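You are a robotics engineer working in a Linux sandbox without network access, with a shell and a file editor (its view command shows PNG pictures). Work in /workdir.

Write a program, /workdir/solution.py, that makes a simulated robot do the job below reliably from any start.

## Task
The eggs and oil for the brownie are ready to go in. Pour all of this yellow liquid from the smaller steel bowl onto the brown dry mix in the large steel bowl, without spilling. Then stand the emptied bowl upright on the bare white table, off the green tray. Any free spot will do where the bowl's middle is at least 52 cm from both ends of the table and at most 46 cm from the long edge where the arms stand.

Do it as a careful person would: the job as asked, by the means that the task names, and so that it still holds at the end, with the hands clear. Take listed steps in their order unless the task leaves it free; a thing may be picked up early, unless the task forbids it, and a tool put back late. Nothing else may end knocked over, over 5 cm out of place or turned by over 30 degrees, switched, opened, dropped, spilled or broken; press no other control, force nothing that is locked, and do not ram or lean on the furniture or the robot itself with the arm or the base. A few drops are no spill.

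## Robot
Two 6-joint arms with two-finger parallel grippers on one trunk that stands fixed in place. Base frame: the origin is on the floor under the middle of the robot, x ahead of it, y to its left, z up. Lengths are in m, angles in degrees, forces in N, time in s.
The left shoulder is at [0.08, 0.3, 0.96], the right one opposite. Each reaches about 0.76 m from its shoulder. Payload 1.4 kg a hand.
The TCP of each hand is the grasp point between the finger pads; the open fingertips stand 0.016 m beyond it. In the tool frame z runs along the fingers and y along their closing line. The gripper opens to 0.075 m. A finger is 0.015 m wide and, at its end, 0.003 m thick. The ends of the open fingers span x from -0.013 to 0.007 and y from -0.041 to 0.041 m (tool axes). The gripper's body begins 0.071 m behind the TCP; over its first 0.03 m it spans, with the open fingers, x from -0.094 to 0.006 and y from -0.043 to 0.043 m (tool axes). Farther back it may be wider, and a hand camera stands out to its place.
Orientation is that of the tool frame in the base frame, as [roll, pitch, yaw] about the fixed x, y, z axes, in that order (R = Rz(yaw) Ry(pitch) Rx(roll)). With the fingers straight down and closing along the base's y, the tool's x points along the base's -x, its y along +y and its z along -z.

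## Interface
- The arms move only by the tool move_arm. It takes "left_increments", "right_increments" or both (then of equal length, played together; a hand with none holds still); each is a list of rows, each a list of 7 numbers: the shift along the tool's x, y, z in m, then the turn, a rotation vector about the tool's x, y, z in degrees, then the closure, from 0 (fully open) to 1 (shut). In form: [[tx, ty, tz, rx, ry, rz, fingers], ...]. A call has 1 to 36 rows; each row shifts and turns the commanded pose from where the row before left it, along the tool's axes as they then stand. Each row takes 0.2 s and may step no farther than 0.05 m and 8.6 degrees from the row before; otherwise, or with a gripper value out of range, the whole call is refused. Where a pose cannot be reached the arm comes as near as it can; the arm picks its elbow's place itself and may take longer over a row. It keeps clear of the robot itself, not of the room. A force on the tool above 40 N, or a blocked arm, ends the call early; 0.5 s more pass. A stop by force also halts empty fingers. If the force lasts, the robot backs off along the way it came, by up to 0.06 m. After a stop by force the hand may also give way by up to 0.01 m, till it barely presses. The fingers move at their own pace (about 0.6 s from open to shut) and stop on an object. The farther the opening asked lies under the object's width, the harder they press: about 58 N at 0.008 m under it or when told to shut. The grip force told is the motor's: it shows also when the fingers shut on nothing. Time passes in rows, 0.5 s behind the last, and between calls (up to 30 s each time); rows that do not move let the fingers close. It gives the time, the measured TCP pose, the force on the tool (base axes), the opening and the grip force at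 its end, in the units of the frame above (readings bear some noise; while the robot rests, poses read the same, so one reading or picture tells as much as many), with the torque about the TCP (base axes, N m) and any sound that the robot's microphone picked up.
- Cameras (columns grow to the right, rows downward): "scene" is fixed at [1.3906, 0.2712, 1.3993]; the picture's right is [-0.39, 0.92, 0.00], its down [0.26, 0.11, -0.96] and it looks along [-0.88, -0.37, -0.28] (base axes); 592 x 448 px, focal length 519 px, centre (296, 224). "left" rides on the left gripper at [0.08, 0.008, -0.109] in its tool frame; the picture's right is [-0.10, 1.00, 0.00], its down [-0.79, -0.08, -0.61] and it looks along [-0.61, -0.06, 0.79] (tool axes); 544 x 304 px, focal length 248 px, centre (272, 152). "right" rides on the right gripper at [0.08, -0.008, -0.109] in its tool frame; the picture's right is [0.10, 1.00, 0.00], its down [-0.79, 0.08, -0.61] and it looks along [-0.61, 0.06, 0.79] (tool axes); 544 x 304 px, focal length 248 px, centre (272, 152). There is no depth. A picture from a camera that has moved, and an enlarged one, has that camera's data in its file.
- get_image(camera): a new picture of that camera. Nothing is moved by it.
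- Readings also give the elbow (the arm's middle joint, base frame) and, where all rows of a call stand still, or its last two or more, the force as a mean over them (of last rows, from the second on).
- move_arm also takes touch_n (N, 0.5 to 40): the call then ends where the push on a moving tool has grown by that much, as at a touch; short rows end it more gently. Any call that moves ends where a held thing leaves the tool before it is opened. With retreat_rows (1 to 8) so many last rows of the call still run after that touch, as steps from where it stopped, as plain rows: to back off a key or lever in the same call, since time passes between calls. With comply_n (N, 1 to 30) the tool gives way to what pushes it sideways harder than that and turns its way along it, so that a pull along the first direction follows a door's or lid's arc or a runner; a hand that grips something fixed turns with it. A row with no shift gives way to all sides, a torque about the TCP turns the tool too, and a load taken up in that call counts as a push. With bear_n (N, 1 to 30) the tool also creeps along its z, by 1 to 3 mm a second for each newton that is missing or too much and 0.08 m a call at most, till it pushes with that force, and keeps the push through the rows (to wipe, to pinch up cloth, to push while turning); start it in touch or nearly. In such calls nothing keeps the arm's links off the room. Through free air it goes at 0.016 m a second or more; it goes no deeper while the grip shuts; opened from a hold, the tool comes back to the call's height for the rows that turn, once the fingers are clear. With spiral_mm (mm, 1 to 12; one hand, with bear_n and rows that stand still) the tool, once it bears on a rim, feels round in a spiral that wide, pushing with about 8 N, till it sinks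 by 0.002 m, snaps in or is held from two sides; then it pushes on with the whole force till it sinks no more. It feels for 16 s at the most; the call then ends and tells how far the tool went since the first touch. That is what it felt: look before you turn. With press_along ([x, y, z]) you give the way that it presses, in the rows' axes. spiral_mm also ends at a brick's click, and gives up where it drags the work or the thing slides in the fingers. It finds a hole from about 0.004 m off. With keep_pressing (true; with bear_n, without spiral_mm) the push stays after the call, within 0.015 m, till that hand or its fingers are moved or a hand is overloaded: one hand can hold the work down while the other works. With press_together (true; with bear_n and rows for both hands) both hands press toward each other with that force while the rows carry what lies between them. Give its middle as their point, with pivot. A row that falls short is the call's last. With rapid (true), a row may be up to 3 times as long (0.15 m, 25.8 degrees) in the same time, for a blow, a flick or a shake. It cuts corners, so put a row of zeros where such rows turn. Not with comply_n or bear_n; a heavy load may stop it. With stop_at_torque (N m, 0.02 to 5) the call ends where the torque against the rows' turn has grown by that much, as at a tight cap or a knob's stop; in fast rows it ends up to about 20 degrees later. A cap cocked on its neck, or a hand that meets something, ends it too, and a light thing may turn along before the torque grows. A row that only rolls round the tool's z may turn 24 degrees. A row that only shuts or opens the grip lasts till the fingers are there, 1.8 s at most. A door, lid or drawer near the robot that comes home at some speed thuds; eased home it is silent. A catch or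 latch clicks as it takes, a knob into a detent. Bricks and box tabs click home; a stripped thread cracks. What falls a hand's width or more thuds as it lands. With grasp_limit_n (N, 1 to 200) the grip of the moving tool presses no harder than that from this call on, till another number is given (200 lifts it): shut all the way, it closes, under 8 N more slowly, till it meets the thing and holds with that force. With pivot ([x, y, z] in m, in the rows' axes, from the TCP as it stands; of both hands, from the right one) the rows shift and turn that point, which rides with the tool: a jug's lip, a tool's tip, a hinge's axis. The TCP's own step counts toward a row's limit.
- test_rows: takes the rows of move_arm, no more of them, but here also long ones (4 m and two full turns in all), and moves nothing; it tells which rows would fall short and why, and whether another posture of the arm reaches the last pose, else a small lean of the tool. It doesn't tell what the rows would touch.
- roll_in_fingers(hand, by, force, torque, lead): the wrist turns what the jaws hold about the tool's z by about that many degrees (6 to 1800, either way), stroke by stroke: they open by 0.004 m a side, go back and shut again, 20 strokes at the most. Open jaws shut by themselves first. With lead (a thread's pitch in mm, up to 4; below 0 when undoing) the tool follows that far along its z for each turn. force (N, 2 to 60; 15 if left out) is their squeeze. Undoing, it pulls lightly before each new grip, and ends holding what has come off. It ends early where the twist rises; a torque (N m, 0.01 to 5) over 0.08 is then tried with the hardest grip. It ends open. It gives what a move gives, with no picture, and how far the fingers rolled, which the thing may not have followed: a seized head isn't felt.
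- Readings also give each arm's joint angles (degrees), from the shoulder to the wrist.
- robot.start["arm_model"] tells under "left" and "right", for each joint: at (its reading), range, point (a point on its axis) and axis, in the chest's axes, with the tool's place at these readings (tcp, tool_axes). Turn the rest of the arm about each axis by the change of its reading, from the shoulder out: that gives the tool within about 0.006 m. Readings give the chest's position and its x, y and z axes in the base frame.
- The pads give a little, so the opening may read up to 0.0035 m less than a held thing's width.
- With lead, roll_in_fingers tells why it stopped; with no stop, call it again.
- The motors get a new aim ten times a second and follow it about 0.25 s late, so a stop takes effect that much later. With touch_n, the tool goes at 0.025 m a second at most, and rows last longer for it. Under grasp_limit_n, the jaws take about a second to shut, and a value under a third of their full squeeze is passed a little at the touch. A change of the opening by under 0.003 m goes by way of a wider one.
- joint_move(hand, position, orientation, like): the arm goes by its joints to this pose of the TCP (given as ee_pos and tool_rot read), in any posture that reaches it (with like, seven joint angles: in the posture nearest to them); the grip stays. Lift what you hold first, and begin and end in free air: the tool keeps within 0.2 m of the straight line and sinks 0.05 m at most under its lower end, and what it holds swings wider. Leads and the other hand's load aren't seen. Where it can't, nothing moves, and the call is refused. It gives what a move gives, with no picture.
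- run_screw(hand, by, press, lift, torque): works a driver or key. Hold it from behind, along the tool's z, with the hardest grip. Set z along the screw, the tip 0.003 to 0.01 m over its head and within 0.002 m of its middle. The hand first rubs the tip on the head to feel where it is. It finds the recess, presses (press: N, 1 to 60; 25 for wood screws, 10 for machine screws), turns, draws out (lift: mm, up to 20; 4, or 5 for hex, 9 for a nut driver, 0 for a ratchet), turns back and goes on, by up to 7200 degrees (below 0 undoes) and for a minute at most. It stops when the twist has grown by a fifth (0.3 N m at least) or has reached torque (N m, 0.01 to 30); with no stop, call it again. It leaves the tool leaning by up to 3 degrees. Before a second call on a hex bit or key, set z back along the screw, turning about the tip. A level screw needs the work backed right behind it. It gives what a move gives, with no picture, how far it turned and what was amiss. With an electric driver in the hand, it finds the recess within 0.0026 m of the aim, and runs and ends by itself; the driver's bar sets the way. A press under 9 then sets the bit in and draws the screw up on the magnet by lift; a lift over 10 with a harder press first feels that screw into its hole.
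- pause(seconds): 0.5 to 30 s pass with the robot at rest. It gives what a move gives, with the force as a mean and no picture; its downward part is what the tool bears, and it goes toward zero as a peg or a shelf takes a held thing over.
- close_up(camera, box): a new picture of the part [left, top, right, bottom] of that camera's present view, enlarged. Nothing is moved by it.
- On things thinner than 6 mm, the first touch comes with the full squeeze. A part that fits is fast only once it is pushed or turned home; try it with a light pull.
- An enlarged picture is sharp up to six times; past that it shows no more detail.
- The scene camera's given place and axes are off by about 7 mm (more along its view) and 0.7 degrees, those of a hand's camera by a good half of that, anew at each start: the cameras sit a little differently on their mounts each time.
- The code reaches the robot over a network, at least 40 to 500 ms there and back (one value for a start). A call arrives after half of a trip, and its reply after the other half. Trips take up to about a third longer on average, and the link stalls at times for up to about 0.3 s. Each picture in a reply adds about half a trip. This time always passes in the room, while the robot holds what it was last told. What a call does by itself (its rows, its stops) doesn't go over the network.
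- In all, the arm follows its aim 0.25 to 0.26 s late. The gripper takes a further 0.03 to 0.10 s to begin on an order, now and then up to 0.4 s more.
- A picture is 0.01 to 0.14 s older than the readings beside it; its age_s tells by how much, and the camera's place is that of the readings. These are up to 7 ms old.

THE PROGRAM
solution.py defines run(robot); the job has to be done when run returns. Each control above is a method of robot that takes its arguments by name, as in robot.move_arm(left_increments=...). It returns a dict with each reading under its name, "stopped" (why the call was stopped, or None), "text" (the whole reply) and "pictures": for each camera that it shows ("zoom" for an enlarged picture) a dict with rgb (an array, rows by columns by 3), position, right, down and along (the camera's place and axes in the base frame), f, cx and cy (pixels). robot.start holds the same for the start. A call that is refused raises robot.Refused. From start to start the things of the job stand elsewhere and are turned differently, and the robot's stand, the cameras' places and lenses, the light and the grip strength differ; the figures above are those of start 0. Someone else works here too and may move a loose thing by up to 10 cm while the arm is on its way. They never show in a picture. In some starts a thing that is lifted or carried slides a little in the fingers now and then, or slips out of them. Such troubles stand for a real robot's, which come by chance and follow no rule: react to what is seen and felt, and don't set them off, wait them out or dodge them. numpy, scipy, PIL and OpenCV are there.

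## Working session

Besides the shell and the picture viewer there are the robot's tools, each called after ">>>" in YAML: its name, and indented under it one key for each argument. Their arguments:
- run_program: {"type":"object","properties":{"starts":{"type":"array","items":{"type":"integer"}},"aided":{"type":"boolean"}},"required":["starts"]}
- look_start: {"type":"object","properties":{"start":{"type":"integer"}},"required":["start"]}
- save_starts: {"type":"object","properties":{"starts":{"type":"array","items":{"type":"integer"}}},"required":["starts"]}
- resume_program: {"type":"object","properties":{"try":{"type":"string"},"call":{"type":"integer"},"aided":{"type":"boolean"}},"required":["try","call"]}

Start 0 reads:
clock: 0.0
left_ee_pos: [0.3063, 0.3012, 1.0332]
left_tool_rot: [179.6, 0.3, 179.6]
left_force: [0.6, 0.1, 0.1]
left_moment: [0.01, 0.02, 0.01]
left_width: 0.075
left_finger_force: 0.0
left_joint angles: [0.1, 4.8, 0.0, 87.4, 87.6, 90.4, -0.3]
left_elbow: [0.1019, 0.3002, 1.2231]
right_ee_pos: [0.2352, -0.4615, 1.0337]
right_tool_rot: [180.0, -0.5, 179.7]
right_force: [0.0, -0.1, -0.2]
right_moment: [-0.04, -0.01, -0.02]
right_width: 0.075
right_finger_force: 0.0
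right_joint angles: [-36.2, 1.5, 0.0, 90.9, 88.0, 90.3, -35.8]
right_elbow: [0.082, -0.3161, 1.224]
chest position: [0.0, -0.0001, 0.9599]
chest axes: [[1.0, 0.0, 0.0], [0.0, 1.0, 0.0], [0.0, 0.0, 1.0]]
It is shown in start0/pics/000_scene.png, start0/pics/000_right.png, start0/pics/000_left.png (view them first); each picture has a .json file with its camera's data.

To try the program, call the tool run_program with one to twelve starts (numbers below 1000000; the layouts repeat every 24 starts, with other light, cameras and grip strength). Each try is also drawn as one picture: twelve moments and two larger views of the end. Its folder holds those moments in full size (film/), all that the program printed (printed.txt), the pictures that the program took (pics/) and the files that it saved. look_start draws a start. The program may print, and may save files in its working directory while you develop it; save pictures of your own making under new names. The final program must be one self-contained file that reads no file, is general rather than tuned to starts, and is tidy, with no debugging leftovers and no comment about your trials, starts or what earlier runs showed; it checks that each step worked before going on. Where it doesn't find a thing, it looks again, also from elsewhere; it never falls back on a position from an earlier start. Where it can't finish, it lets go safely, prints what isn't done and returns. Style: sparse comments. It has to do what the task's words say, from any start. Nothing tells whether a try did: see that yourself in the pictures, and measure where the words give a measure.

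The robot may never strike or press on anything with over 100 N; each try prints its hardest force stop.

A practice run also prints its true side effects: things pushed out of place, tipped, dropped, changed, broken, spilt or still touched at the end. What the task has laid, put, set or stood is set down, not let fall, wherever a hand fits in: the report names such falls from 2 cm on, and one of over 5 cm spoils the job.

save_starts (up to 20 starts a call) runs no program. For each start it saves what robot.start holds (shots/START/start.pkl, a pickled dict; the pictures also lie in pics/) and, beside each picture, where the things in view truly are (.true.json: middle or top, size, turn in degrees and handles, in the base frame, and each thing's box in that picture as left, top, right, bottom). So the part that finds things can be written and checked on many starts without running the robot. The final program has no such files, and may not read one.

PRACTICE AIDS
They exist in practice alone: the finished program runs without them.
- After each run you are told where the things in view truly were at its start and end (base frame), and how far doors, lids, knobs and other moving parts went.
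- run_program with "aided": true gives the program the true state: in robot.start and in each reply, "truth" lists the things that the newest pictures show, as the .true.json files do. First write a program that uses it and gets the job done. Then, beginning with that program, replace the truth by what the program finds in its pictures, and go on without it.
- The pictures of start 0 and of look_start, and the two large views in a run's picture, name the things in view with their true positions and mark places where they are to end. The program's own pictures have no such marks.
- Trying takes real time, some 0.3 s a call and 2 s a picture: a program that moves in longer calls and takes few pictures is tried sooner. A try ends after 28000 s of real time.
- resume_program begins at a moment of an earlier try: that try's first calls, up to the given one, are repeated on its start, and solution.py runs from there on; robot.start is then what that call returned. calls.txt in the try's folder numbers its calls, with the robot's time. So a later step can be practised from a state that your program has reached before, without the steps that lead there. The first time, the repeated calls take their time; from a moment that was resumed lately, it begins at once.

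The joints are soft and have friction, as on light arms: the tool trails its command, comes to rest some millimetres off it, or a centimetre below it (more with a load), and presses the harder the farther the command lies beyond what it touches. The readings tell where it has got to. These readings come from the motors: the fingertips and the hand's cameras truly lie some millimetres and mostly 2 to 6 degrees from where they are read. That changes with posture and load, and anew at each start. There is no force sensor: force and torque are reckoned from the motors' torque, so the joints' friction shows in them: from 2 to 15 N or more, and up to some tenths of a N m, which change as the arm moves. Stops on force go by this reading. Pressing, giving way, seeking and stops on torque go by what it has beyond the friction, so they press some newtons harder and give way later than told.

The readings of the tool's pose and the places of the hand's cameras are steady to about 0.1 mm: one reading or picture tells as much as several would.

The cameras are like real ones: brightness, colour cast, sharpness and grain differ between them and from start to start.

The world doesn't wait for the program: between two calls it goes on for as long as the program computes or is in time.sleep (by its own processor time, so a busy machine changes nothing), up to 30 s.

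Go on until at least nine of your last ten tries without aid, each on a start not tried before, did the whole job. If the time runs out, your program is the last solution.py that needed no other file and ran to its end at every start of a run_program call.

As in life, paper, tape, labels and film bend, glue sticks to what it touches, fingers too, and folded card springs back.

```bash
cd /workdir; ls -laR . | head -50; cat start0/pics/*.json; nproc; python3 -c "import cv2, numpy, scipy; print(cv2.__version__, numpy.__version__, scipy.__version__)"
```

```text
.:
total 16
drwxr-xr-x  4 agent agent 4096 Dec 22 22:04 .
drwxr-xr-x 22 root  root  4096 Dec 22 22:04 ..
drwxr-xr-x  2 agent agent 4096 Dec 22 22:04 pics
drwxr-xr-x  3 agent agent 4096 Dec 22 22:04 start0

./pics:
total 8
drwxr-xr-x 2 agent agent 4096 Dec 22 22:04 .
drwxr-xr-x 4 agent agent 4096 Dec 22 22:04 ..

./start0:
total 12
drwxr-xr-x 3 agent agent 4096 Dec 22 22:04 .
drwxr-xr-x 4 agent agent 4096 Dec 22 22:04 ..
drwxr-xr-x 2 agent agent 4096 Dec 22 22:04 pics

./start0/pics:
total 832
drwxr-xr-x 2 agent agent   4096 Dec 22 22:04 .
drwxr-xr-x 3 agent agent   4096 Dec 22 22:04 ..
-rw-r--r-- 1 agent agent    198 Jan  1  1970 000_left.json
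-rw-r--r-- 1 agent agent 235529 Jan  1  1970 000_left.png
-rw-r--r-- 1 agent agent    198 Jan  1  1970 000_right.json
-rw-r--r-- 1 agent agent 210164 Jan  1  1970 000_right.png
-rw-r--r-- 1 agent agent    196 Jan  1  1970 000_scene.json
-rw-r--r-- 1 agent agent 376886 Jan  1  1970 000_scene.png
{"position": [0.2259, 0.3078, 1.1418], "right": [0.1036, 0.9946, 0.0088], "down": [0.7824, -0.0869, 0.6167], "along": [0.6141, -0.057, -0.7871], "f": 248.0, "cx": 272.0, "cy": 152.0, "age_s": 0.131}{"position": [0.1564, -0.4682, 1.1446], "right": [-0.0919, 0.9958, 0.0006], "down": [0.792, 0.0726, 0.6062], "along": [0.6036, 0.0562, -0.7953], "f": 248.0, "cx": 272.0, "cy": 152.0, "age_s": 0.118}{"position": [1.3906, 0.2712, 1.3993], "right": [-0.3868, 0.9222, 0.0], "down": [0.2622, 0.11, -0.9587], "along": [-0.8841, -0.3708, -0.2843], "f": 518.7, "cx": 296.0, "cy": 224.0, "age_s": 0.137}2
4.12.0 2.3.5 1.16.1
```

View /workdir/start0/pics/000_scene.png

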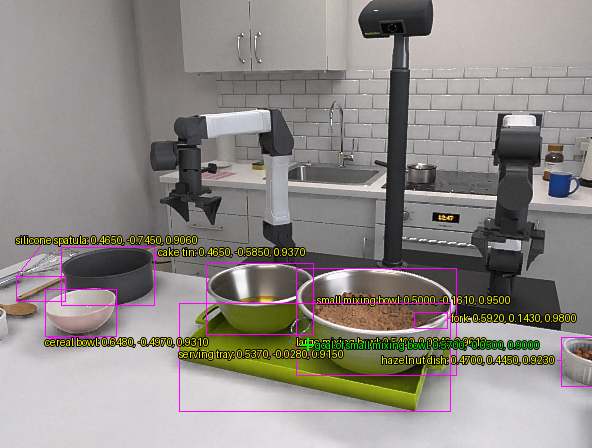

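View /workdir/start0/pics/000_right.png

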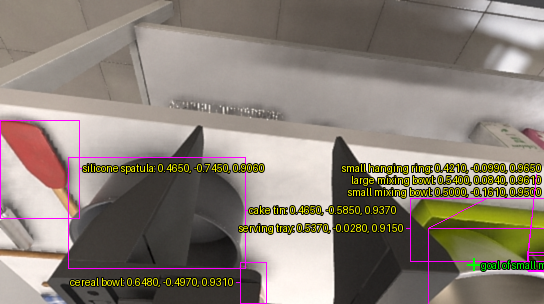

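View /workdir/start0/pics/000_left.png

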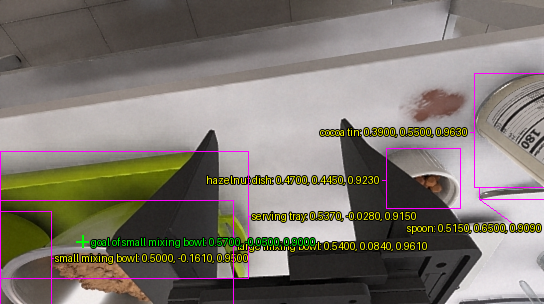

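>>> save_starts:
  starts: [0,1,2,3,4,5,6,7,8,9,10,11,12,13,14,15,16,17,18,19]

```text
shots/0: start.pkl, pics/000_scene.true.json, pics/000_right.true.json, pics/000_left.true.json
shots/1: start.pkl, pics/000_scene.true.json, pics/000_right.true.json, pics/000_left.true.json
shots/2: start.pkl, pics/000_scene.true.json, pics/000_right.true.json, pics/000_left.true.json
shots/3: start.pkl, pics/000_scene.true.json, pics/000_right.true.json, pics/000_left.true.json
shots/4: start.pkl, pics/000_scene.true.json, pics/000_right.true.json, pics/000_left.true.json
shots/5: start.pkl, pics/000_scene.true.json, pics/000_right.true.json, pics/000_left.true.json
shots/6: start.pkl, pics/000_scene.true.json, pics/000_right.true.json, pics/000_left.true.json
shots/7: start.pkl, pics/000_scene.true.json, pics/000_right.true.json, pics/000_left.true.json
shots/8: start.pkl, pics/000_scene.true.json, pics/000_right.true.json, pics/000_left.true.json
shots/9: start.pkl, pics/000_scene.true.json, pics/000_right.true.json, pics/000_left.true.json
shots/10: start.pkl, pics/000_scene.true.json, pics/000_right.true.json, pics/000_left.true.json
shots/11: start.pkl, pics/000_scene.true.json, pics/000_right.true.json, pics/000_left.true.json
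shots/12: start.pkl, pics/000_scene.true.json, pics/000_right.true.json, pics/000_left.true.json
shots/13: start.pkl, pics/000_scene.true.json, pics/000_right.true.json, pics/000_left.true.json
shots/14: start.pkl, pics/000_scene.true.json, pics/000_right.true.json, pics/000_left.true.json
shots/15: start.pkl, pics/000_scene.true.json, pics/000_right.true.json, pics/000_left.true.json
shots/16: start.pkl, pics/000_scene.true.json, pics/000_right.true.json, pics/000_left.true.json
shots/17: start.pkl, pics/000_scene.true.json, pics/000_right.true.json, pics/000_left.true.json
shots/18: start.pkl, pics/000_scene.true.json, pics/000_right.true.json, pics/000_left.true.json
shots/19: start.pkl, pics/000_scene.true.json, pics/000_right.true.json, pics/000_left.true.json
```

>>> save_starts:
  starts: [20,21,22,23,24,25,26,27,28,29,30,31,32,33,34,35,36,37,38,39]

```text
shots/20: start.pkl, pics/000_scene.true.json, pics/000_right.true.json, pics/000_left.true.json
shots/21: start.pkl, pics/000_scene.true.json, pics/000_right.true.json, pics/000_left.true.json
shots/22: start.pkl, pics/000_scene.true.json, pics/000_right.true.json, pics/000_left.true.json
shots/23: start.pkl, pics/000_scene.true.json, pics/000_right.true.json, pics/000_left.true.json
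shots/24: start.pkl, pics/000_scene.true.json, pics/000_right.true.json, pics/000_left.true.json
shots/25: start.pkl, pics/000_scene.true.json, pics/000_right.true.json, pics/000_left.true.json
shots/26: start.pkl, pics/000_scene.true.json, pics/000_right.true.json, pics/000_left.true.json
shots/27: start.pkl, pics/000_scene.true.json, pics/000_right.true.json, pics/000_left.true.json
shots/28: start.pkl, pics/000_scene.true.json, pics/000_right.true.json, pics/000_left.true.json
shots/29: start.pkl, pics/000_scene.true.json, pics/000_right.true.json, pics/000_left.true.json
shots/30: start.pkl, pics/000_scene.true.json, pics/000_right.true.json, pics/000_left.true.json
shots/31: start.pkl, pics/000_scene.true.json, pics/000_right.true.json, pics/000_left.true.json
shots/32: start.pkl, pics/000_scene.true.json, pics/000_right.true.json, pics/000_left.true.json
shots/33: start.pkl, pics/000_scene.true.json, pics/000_right.true.json, pics/000_left.true.json
shots/34: start.pkl, pics/000_scene.true.json, pics/000_right.true.json, pics/000_left.true.json
shots/35: start.pkl, pics/000_scene.true.json, pics/000_right.true.json, pics/000_left.true.json
shots/36: start.pkl, pics/000_scene.true.json, pics/000_right.true.json, pics/000_left.true.json
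shots/37: start.pkl, pics/000_scene.true.json, pics/000_right.true.json, pics/000_left.true.json
shots/38: start.pkl, pics/000_scene.true.json, pics/000_right.true.json, pics/000_left.true.json
shots/39: start.pkl, pics/000_scene.true.json, pics/000_right.true.json, pics/000_left.true.json
```

```bash
cd /workdir; ls shots/0 shots/0/pics; cat shots/0/pics/000_scene.true.json; echo; cat shots/0/pics/000_right.true.json; echo; python3 -c "
import pickle
d=pickle.load(open('shots/0/start.pkl','rb'))
for k,v in d.items():
    if k=='pictures':
        for c,p in v.items(): print(c,{a:(b if a!='rgb' else b.shape) for a,b in p.items()})
    else: print(k,':',v)
"
```

```text
shots/0:
pics
start.pkl

shots/0/pics:
000_left.json
000_left.png
000_left.true.json
000_right.json
000_right.png
000_right.true.json
000_scene.json
000_scene.png
000_scene.true.json
{"time_s": 0.0, "things": [{"name": "small mixing bowl", "centre": [0.5, -0.161, 0.95], "size": [0.219, 0.219, 0.092], "yaw": 90.0, "tilt": 0, "foot_top_z": [0.904, 0.996], "box": [206, 263, 313, 334]}, {"name": "large mixing bowl", "centre": [0.54, 0.084, 0.961], "size": [0.28, 0.28, 0.115], "yaw": 90.0, "tilt": 0, "foot_top_z": [0.904, 1.019], "box": [296, 268, 456, 375]}, {"name": "white table", "top": [0.57, -0.05, 0.9], "size": [0.8, 0.44], "yaw": 90.0}, {"name": "hazelnut dish", "centre": [0.47, 0.445, 0.923], "size": [0.09, 0.088, 0.046], "yaw": 90.0, "tilt": 0, "foot_top_z": [0.9, 0.946], "box": [561, 337, 592, 386]}, {"name": "cocoa tin", "centre": [0.39, 0.55, 0.963], "size": [0.078, 0.078, 0.126], "yaw": 75.0, "tilt": 0, "foot_top_z": [0.9, 1.026]}, {"name": "cake tin", "centre": [0.465, -0.585, 0.937], "size": [0.21, 0.207, 0.075], "yaw": 90.0, "tilt": 0, "foot_top_z": [0.9, 0.975], "box": [61, 247, 154, 305]}, {"name":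 "fork", "centre": [0.592, 0.143, 0.98], "size": [0.198, 0.028, 0.017], "yaw": -111.0, "tilt": 138, "foot_top_z": [0.908, 1.052], "box": [414, 312, 447, 328]}, {"name": "silicone spatula", "centre": [0.465, -0.745, 0.906], "size": [0.266, 0.054, 0.013], "yaw": -178.0, "tilt": 0, "foot_top_z": [0.9, 0.913], "handles": [[0.514, -0.743, 0.907]], "box": [16, 276, 65, 301]}, {"name": "small hanging ring", "centre": [0.421, -0.099, 0.965], "moves": "turns", "axis": [-0.62, -0.79, 0.0], "pivot": [0.421, -0.099, 0.981], "now": 90.0, "shut_open": [8.0, 100.0]}, {"name": "serving tray", "centre": [0.537, -0.028, 0.915], "size": [0.497, 0.29, 0.03], "yaw": 90.0, "tilt": 0, "foot_top_z": [0.9, 0.93], "handles": [[0.535, -0.271, 0.926], [0.539, 0.214, 0.926]], "box": [179, 303, 450, 411]}, {"name": "cereal bowl", "centre": [0.648, -0.497, 0.931], "size": [0.135, 0.133, 0.061], "yaw": 90.0, "tilt": 0, "foot_top_z": [0.9, 0.961], "box": [45, 289, 116, 336]}, {"name": "spoon", "centre": [0.515, 0.65, 0.909], "size": [0.189, 0.039, 0.018], "yaw": 98.0, "tilt": 0, "foot_top_z": [0.9, 0.918], "handles": [[0.519, 0.624, 0.908]]}]}
{"time_s": 0.0, "things": [{"name": "small mixing bowl", "centre": [0.5, -0.161, 0.95], "size": [0.219, 0.219, 0.092], "yaw": 90.0, "tilt": 0, "foot_top_z": [0.904, 0.996], "box": [428, 228, 544, 304]}, {"name": "large mixing bowl", "centre": [0.54, 0.084, 0.961], "size": [0.28, 0.28, 0.115], "yaw": 90.0, "tilt": 0, "foot_top_z": [0.904, 1.019], "box": [527, 255, 544, 270]}, {"name": "white table", "top": [0.57, -0.05, 0.9], "size": [0.8, 0.44], "yaw": 90.0}, {"name": "hazelnut dish", "centre": [0.47, 0.445, 0.923], "size": [0.09, 0.088, 0.046], "yaw": 90.0, "tilt": 0, "foot_top_z": [0.9, 0.946]}, {"name": "cocoa tin", "centre": [0.39, 0.55, 0.963], "size": [0.078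, 0.078, 0.126], "yaw": 75.0, "tilt": 0, "foot_top_z": [0.9, 1.026]}, {"name": "cake tin", "centre": [0.465, -0.585, 0.937], "size": [0.21, 0.207, 0.075], "yaw": 90.0, "tilt": 0, "foot_top_z": [0.9, 0.975], "box": [68, 157, 245, 268]}, {"name": "fork", "centre": [0.592, 0.143, 0.98], "size": [0.198, 0.028, 0.017], "yaw": -111.0, "tilt": 138, "foot_top_z": [0.908, 1.052]}, {"name": "silicone spatula", "centre": [0.465, -0.745, 0.906], "size": [0.266, 0.054, 0.013], "yaw": -178.0, "tilt": 0, "foot_top_z": [0.9, 0.913], "handles": [[0.514, -0.743, 0.907]], "box": [0, 120, 79, 218]}, {"name": "small hanging ring", "centre": [0.421, -0.099, 0.965], "moves": "turns", "axis": [-0.62, -0.79, 0.0], "pivot": [0.421, -0.099, 0.981], "now": 90.0, "shut_open": [8.0, 100.0], "box": [528, 252, 544, 271]}, {"name": "serving tray", "centre": [0.537, -0.028, 0.915], "size": [0.497, 0.29, 0.03], "yaw": 90.0, "tilt": 0, "foot_top_z": [0.9, 0.93], "handles": [[0.535, -0.271, 0.926], [0.539, 0.214, 0.926]], "box": [410, 198, 544, 261]}, {"name": "cereal bowl", "centre": [0.648, -0.497, 0.931], "size": [0.135, 0.133, 0.061], "yaw": 90.0, "tilt": 0, "foot_top_z": [0.9, 0.961], "box": [240, 262, 266, 303]}, {"name": "spoon", "centre": [0.515, 0.65, 0.909], "size": [0.189, 0.039, 0.018], "yaw": 98.0, "tilt": 0, "foot_top_z": [0.9, 0.918], "handles": [[0.519, 0.624, 0.908]]}]}
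stopped : None
text : clock: 0.0
left_ee_pos: [0.3063, 0.3012, 1.0332]
left_tool_rot: [179.6, 0.3, 179.6]
left_force: [0.6, 0.1, 0.1]
left_moment: [0.01, 0.02, 0.01]
left_width: 0.075
left_finger_force: 0.0
left_joint angles: [0.1, 4.8, 0.0, 87.4, 87.6, 90.4, -0.3]
left_elbow: [0.1019, 0.3002, 1.2231]
right_ee_pos: [0.2352, -0.4615, 1.0337]
right_tool_rot: [180.0, -0.5, 179.7]
right_force: [0.0, -0.1, -0.2]
right_moment: [-0.04, -0.01, -0.02]
right_width: 0.075
right_finger_force: 0.0
right_joint angles: [-36.2, 1.5, 0.0, 90.9, 88.0, 90.3, -35.8]
right_elbow: [0.082, -0.3161, 1.224]
chest position: [0.0, -0.0001, 0.9599]
chest axes: [[1.0, 0.0, 0.0], [0.0, 1.0, 0.0], [0.0, 0.0, 1.0]]
clock : 0.0
left_ee_pos : [0.3063, 0.3012, 1.0332]
left_tool_rot : [179.6, 0.3, 179.6]
left_force : [0.6, 0.1, 0.1]
left_moment : [0.01, 0.02, 0.01]
left_width : 0.075
left_finger_force : 0.0
left_joint angles : [0.1, 4.8, 0.0, 87.4, 87.6, 90.4, -0.3]
left_elbow : [0.1019, 0.3002, 1.2231]
right_ee_pos : [0.2352, -0.4615, 1.0337]
right_tool_rot : [180.0, -0.5, 179.7]
right_force : [0.0, -0.1, -0.2]
right_moment : [-0.04, -0.01, -0.02]
right_width : 0.075
right_finger_force : 0.0
right_joint angles : [-36.2, 1.5, 0.0, 90.9, 88.0, 90.3, -35.8]
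right_elbow : [0.082, -0.3161, 1.224]
chest position : [0.0, -0.0001, 0.9599]
chest axes : [[1.0, 0.0, 0.0], [0.0, 1.0, 0.0], [0.0, 0.0, 1.0]]
scene {'position': array([1.3906, 0.2712, 1.3993]), 'right': array([-0.3868,  0.9222,  0.    ]), 'down': array([ 0.2622,  0.11  , -0.9587]), 'along': array([-0.8841, -0.3708, -0.2843]), 'f': 518.7, 'cx': 296.0, 'cy': 224.0, 'age_s': 0.137, 'rgb': (448, 592, 3)}
right {'position': array([ 0.1564, -0.4682,  1.1446]), 'right': array([-9.190e-02,  9.958e-01,  6.000e-04]), 'down': array([0.792 , 0.0726, 0.6062]), 'along': array([ 0.6036,  0.0562, -0.7953]), 'f': 248.0, 'cx': 272.0, 'cy': 152.0, 'age_s': 0.118, 'rgb': (304, 544, 3)}
left {'position': array([0.2259, 0.3078, 1.1418]), 'right': array([0.1036, 0.9946, 0.0088]), 'down': array([ 0.7824, -0.0869,  0.6167]), 'along': array([ 0.6141, -0.057 , -0.7871]), 'f': 248.0, 'cx': 272.0, 'cy': 152.0, 'age_s': 0.131, 'rgb': (304, 544, 3)}
arm_model : {'left': {'at': [0.09, 4.77, 0.0, 87.37, 87.58, 90.43, -0.28], 'range': [[-148.0, 173.0], [-88.0, 118.0], [0.0, 0.0], [2.0, 175.0], [-88.0, 88.0], [2.0, 178.0], [-118.0, 118.0]], 'point': [[0.06, 0.3, -0.0409], [0.08, 0.2999, 0.0], [0.08, 0.2999, 0.0], [0.102, 0.2999, 0.2631], [0.349, 0.2995, 0.3139], [0.3889, 0.2995, 0.2401], [0.3496, 0.2998, 0.2046]], 'axis': [[0.0, 0.0, -1.0], [0.0016, 1.0, 0.0], [0.0, 0.0, 0.0], [0.0016, 1.0, 0.0], [0.0016, 1.0, 0.0], [1.0, -0.0016, 0.005], [-0.005, -0.0075, 1.0]], 'slides': [False, False, False, False, False, False, False], 'tcp': [0.3062, 0.3011, 0.0734], 'tool_axes': [[-1.0, 0.0064, -0.0049], [0.0064, 1.0, 0.0075], [0.005, 0.0075, -1.0]]}, 'right': {'at': [-36.19, 1.47, 0.0, 90.87, 88.04, 90.34, -35.85], 'range': [[-148.0, 173.0], [-88.0, 118.0], [0.0, 0.0], [2.0, 175.0], [-88.0, 88.0], [2.0, 178.0], [-118.0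, 118.0]], 'point': [[0.06, -0.3, -0.0409], [0.0762, -0.3118, 0.0], [0.0762, -0.3118, 0.0], [0.0816, -0.3158, 0.2639], [0.2812, -0.4618, 0.3138], [0.3126, -0.4848, 0.2396], [0.2804, -0.4615, 0.2045]], 'axis': [[0.0, 0.0, 1.0], [0.5905, 0.807, 0.0], [0.0, 0.0, 0.0], [0.5905, 0.807, 0.0], [0.5905, 0.807, 0.0], [-0.807, 0.5905, 0.0068], [-0.009, -0.0007, -1.0]], 'slides': [False, False, False, False, False, False, False], 'tcp': [0.2353, -0.4614, 0.0739], 'tool_axes': [[-0.9999, 0.006, 0.009], [0.0059, 1.0, -0.0008], [-0.009, -0.0007, -1.0]]}}
```

```bash
cd /workdir; cat > tab.py <<'E'
import json,pickle,sys
for s in range(40):
    t=json.load(open(f'shots/{s}/pics/000_scene.true.json'))['things']
    d=pickle.load(open(f'shots/{s}/start.pkl','rb'))
    T={x['name']:x for x in t}
    sb=T['small mixing bowl'];lb=T['large mixing bowl'];tr=T['serving tray'];f=T.get('fork',{});r=T.get('small hanging ring',{})
    print(s,'S',sb['centre'],sb['size'][0],sb['yaw'],'L',lb['centre'],lb['size'][0],'T',tr['centre'],tr['yaw'],'F',f.get('centre'),f.get('yaw'),'R',r.get('pivot'),'tab',T['white table']['top'],T['white table']['yaw'],T['white table']['size'])
    print('    ',d['left_ee_pos'],d['right_ee_pos'],d['chest position'],d['pictures']['scene']['position'],d['pictures']['scene']['f'],d['pictures']['left']['f'],d['pictures']['right']['f'])
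E
python3 tab.py
python3 -c "
from PIL import Image
for k in range(4):
    W=Image.new('RGB',(592*3,448*2))
    for i in range(6):
        W.paste(Image.open(f'shots/{k*6+i}/pics/000_scene.png'),((i%3)*592,(i//3)*448))
    W.save(f'/tmp/m{k}.png')
"
```

```text
0 S [0.5, -0.161, 0.95] 0.219 90.0 L [0.54, 0.084, 0.961] 0.28 T [0.537, -0.028, 0.915] 90.0 F [0.592, 0.143, 0.98] -111.0 R [0.421, -0.099, 0.981] tab [0.57, -0.05, 0.9] 90.0 [0.8, 0.44]
     [0.3063, 0.3012, 1.0332] [0.2352, -0.4615, 1.0337] [0.0, -0.0001, 0.9599] [1.3906 0.2712 1.3993] 518.7 248.0 248.0Traceback (most recent call last):
  File "/workdir/tab.py", line 6, in <module>
    sb=T['small mixing bowl'];lb=T['large mixing bowl'];tr=T['serving tray'];f=T.get('fork',{});r=T.get('small hanging ring',{})
                                                           ~^^^^^^^^^^^^^^^^
KeyError: 'serving tray'
```

View /tmp/m0.png

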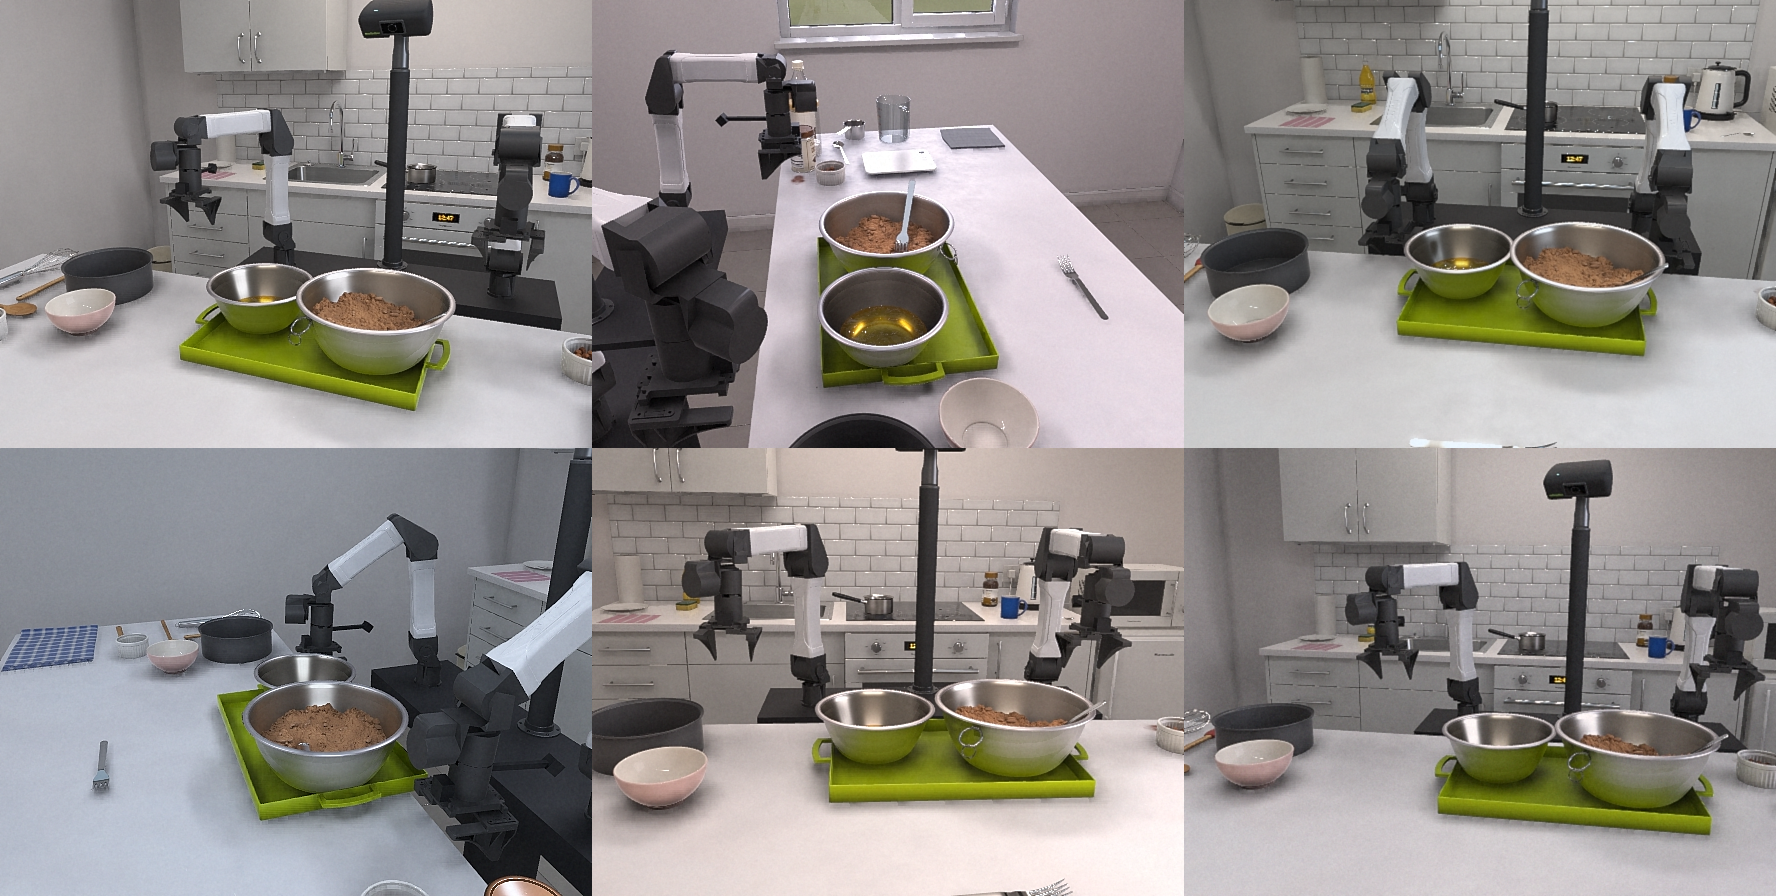

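```bash
cd /workdir; cat > tab.py <<'E'
import json,pickle,sys
names={}
for s in range(40):
    T={}
    for c in ['scene','left','right']:
        for x in json.load(open(f'shots/{s}/pics/000_{c}.true.json'))['things']: T[x['name']]=x
    for n in T: names.setdefault(n,[]).append((s,T[n]))
    d=pickle.load(open(f'shots/{s}/start.pkl','rb'))
    g=lambda n:T.get(n,{})
    sb=g('small mixing bowl');lb=g('large mixing bowl');tr=g('serving tray');f=g('fork');r=g('small hanging ring')
    print(s,'S',sb['centre'],sb['size'][0],sb['yaw'],'L',lb['centre'][:2],lb['yaw'],'T',tr.get('centre'),tr.get('yaw'),'F',f.get('centre'),f.get('yaw'),'R',r.get('pivot'),'tab',T['white table']['top'],T['white table']['yaw'])
    if s<26: print('    ',d['left_ee_pos'],d['right_ee_pos'],d['chest position'][2],d['pictures']['scene']['position'],d['pictures']['scene']['f'],d['pictures']['left']['f'],d['pictures']['right']['f'])
for n,v in names.items(): print(n,len(v),v[0][0],{k:x for k,x in v[0][1].items() if k in('centre','size')})
E
python3 tab.py
```

```text
0 S [0.5, -0.161, 0.95] 0.219 90.0 L [0.54, 0.084] 90.0 T [0.537, -0.028, 0.915] 90.0 F [0.592, 0.143, 0.98] -111.0 R [0.421, -0.099, 0.981] tab [0.57, -0.05, 0.9] 90.0
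     [0.3063, 0.3012, 1.0332] [0.2352, -0.4615, 1.0337] 0.9599 [1.3906 0.2712 1.3993] 518.7 248.0 248.0Traceback (most recent call last):
  File "/workdir/tab.py", line 11, in <module>
    print(s,'S',sb['centre'],sb['size'][0],sb['yaw'],'L',lb['centre'][:2],lb['yaw'],'T',tr.get('centre'),tr.get('yaw'),'F',f.get('centre'),f.get('yaw'),'R',r.get('pivot'),'tab',T['white table']['top'],T['white table']['yaw'])
                                                                                                                                                                                 ~^^^^^^^^^^^^^^^
KeyError: 'white table'
```

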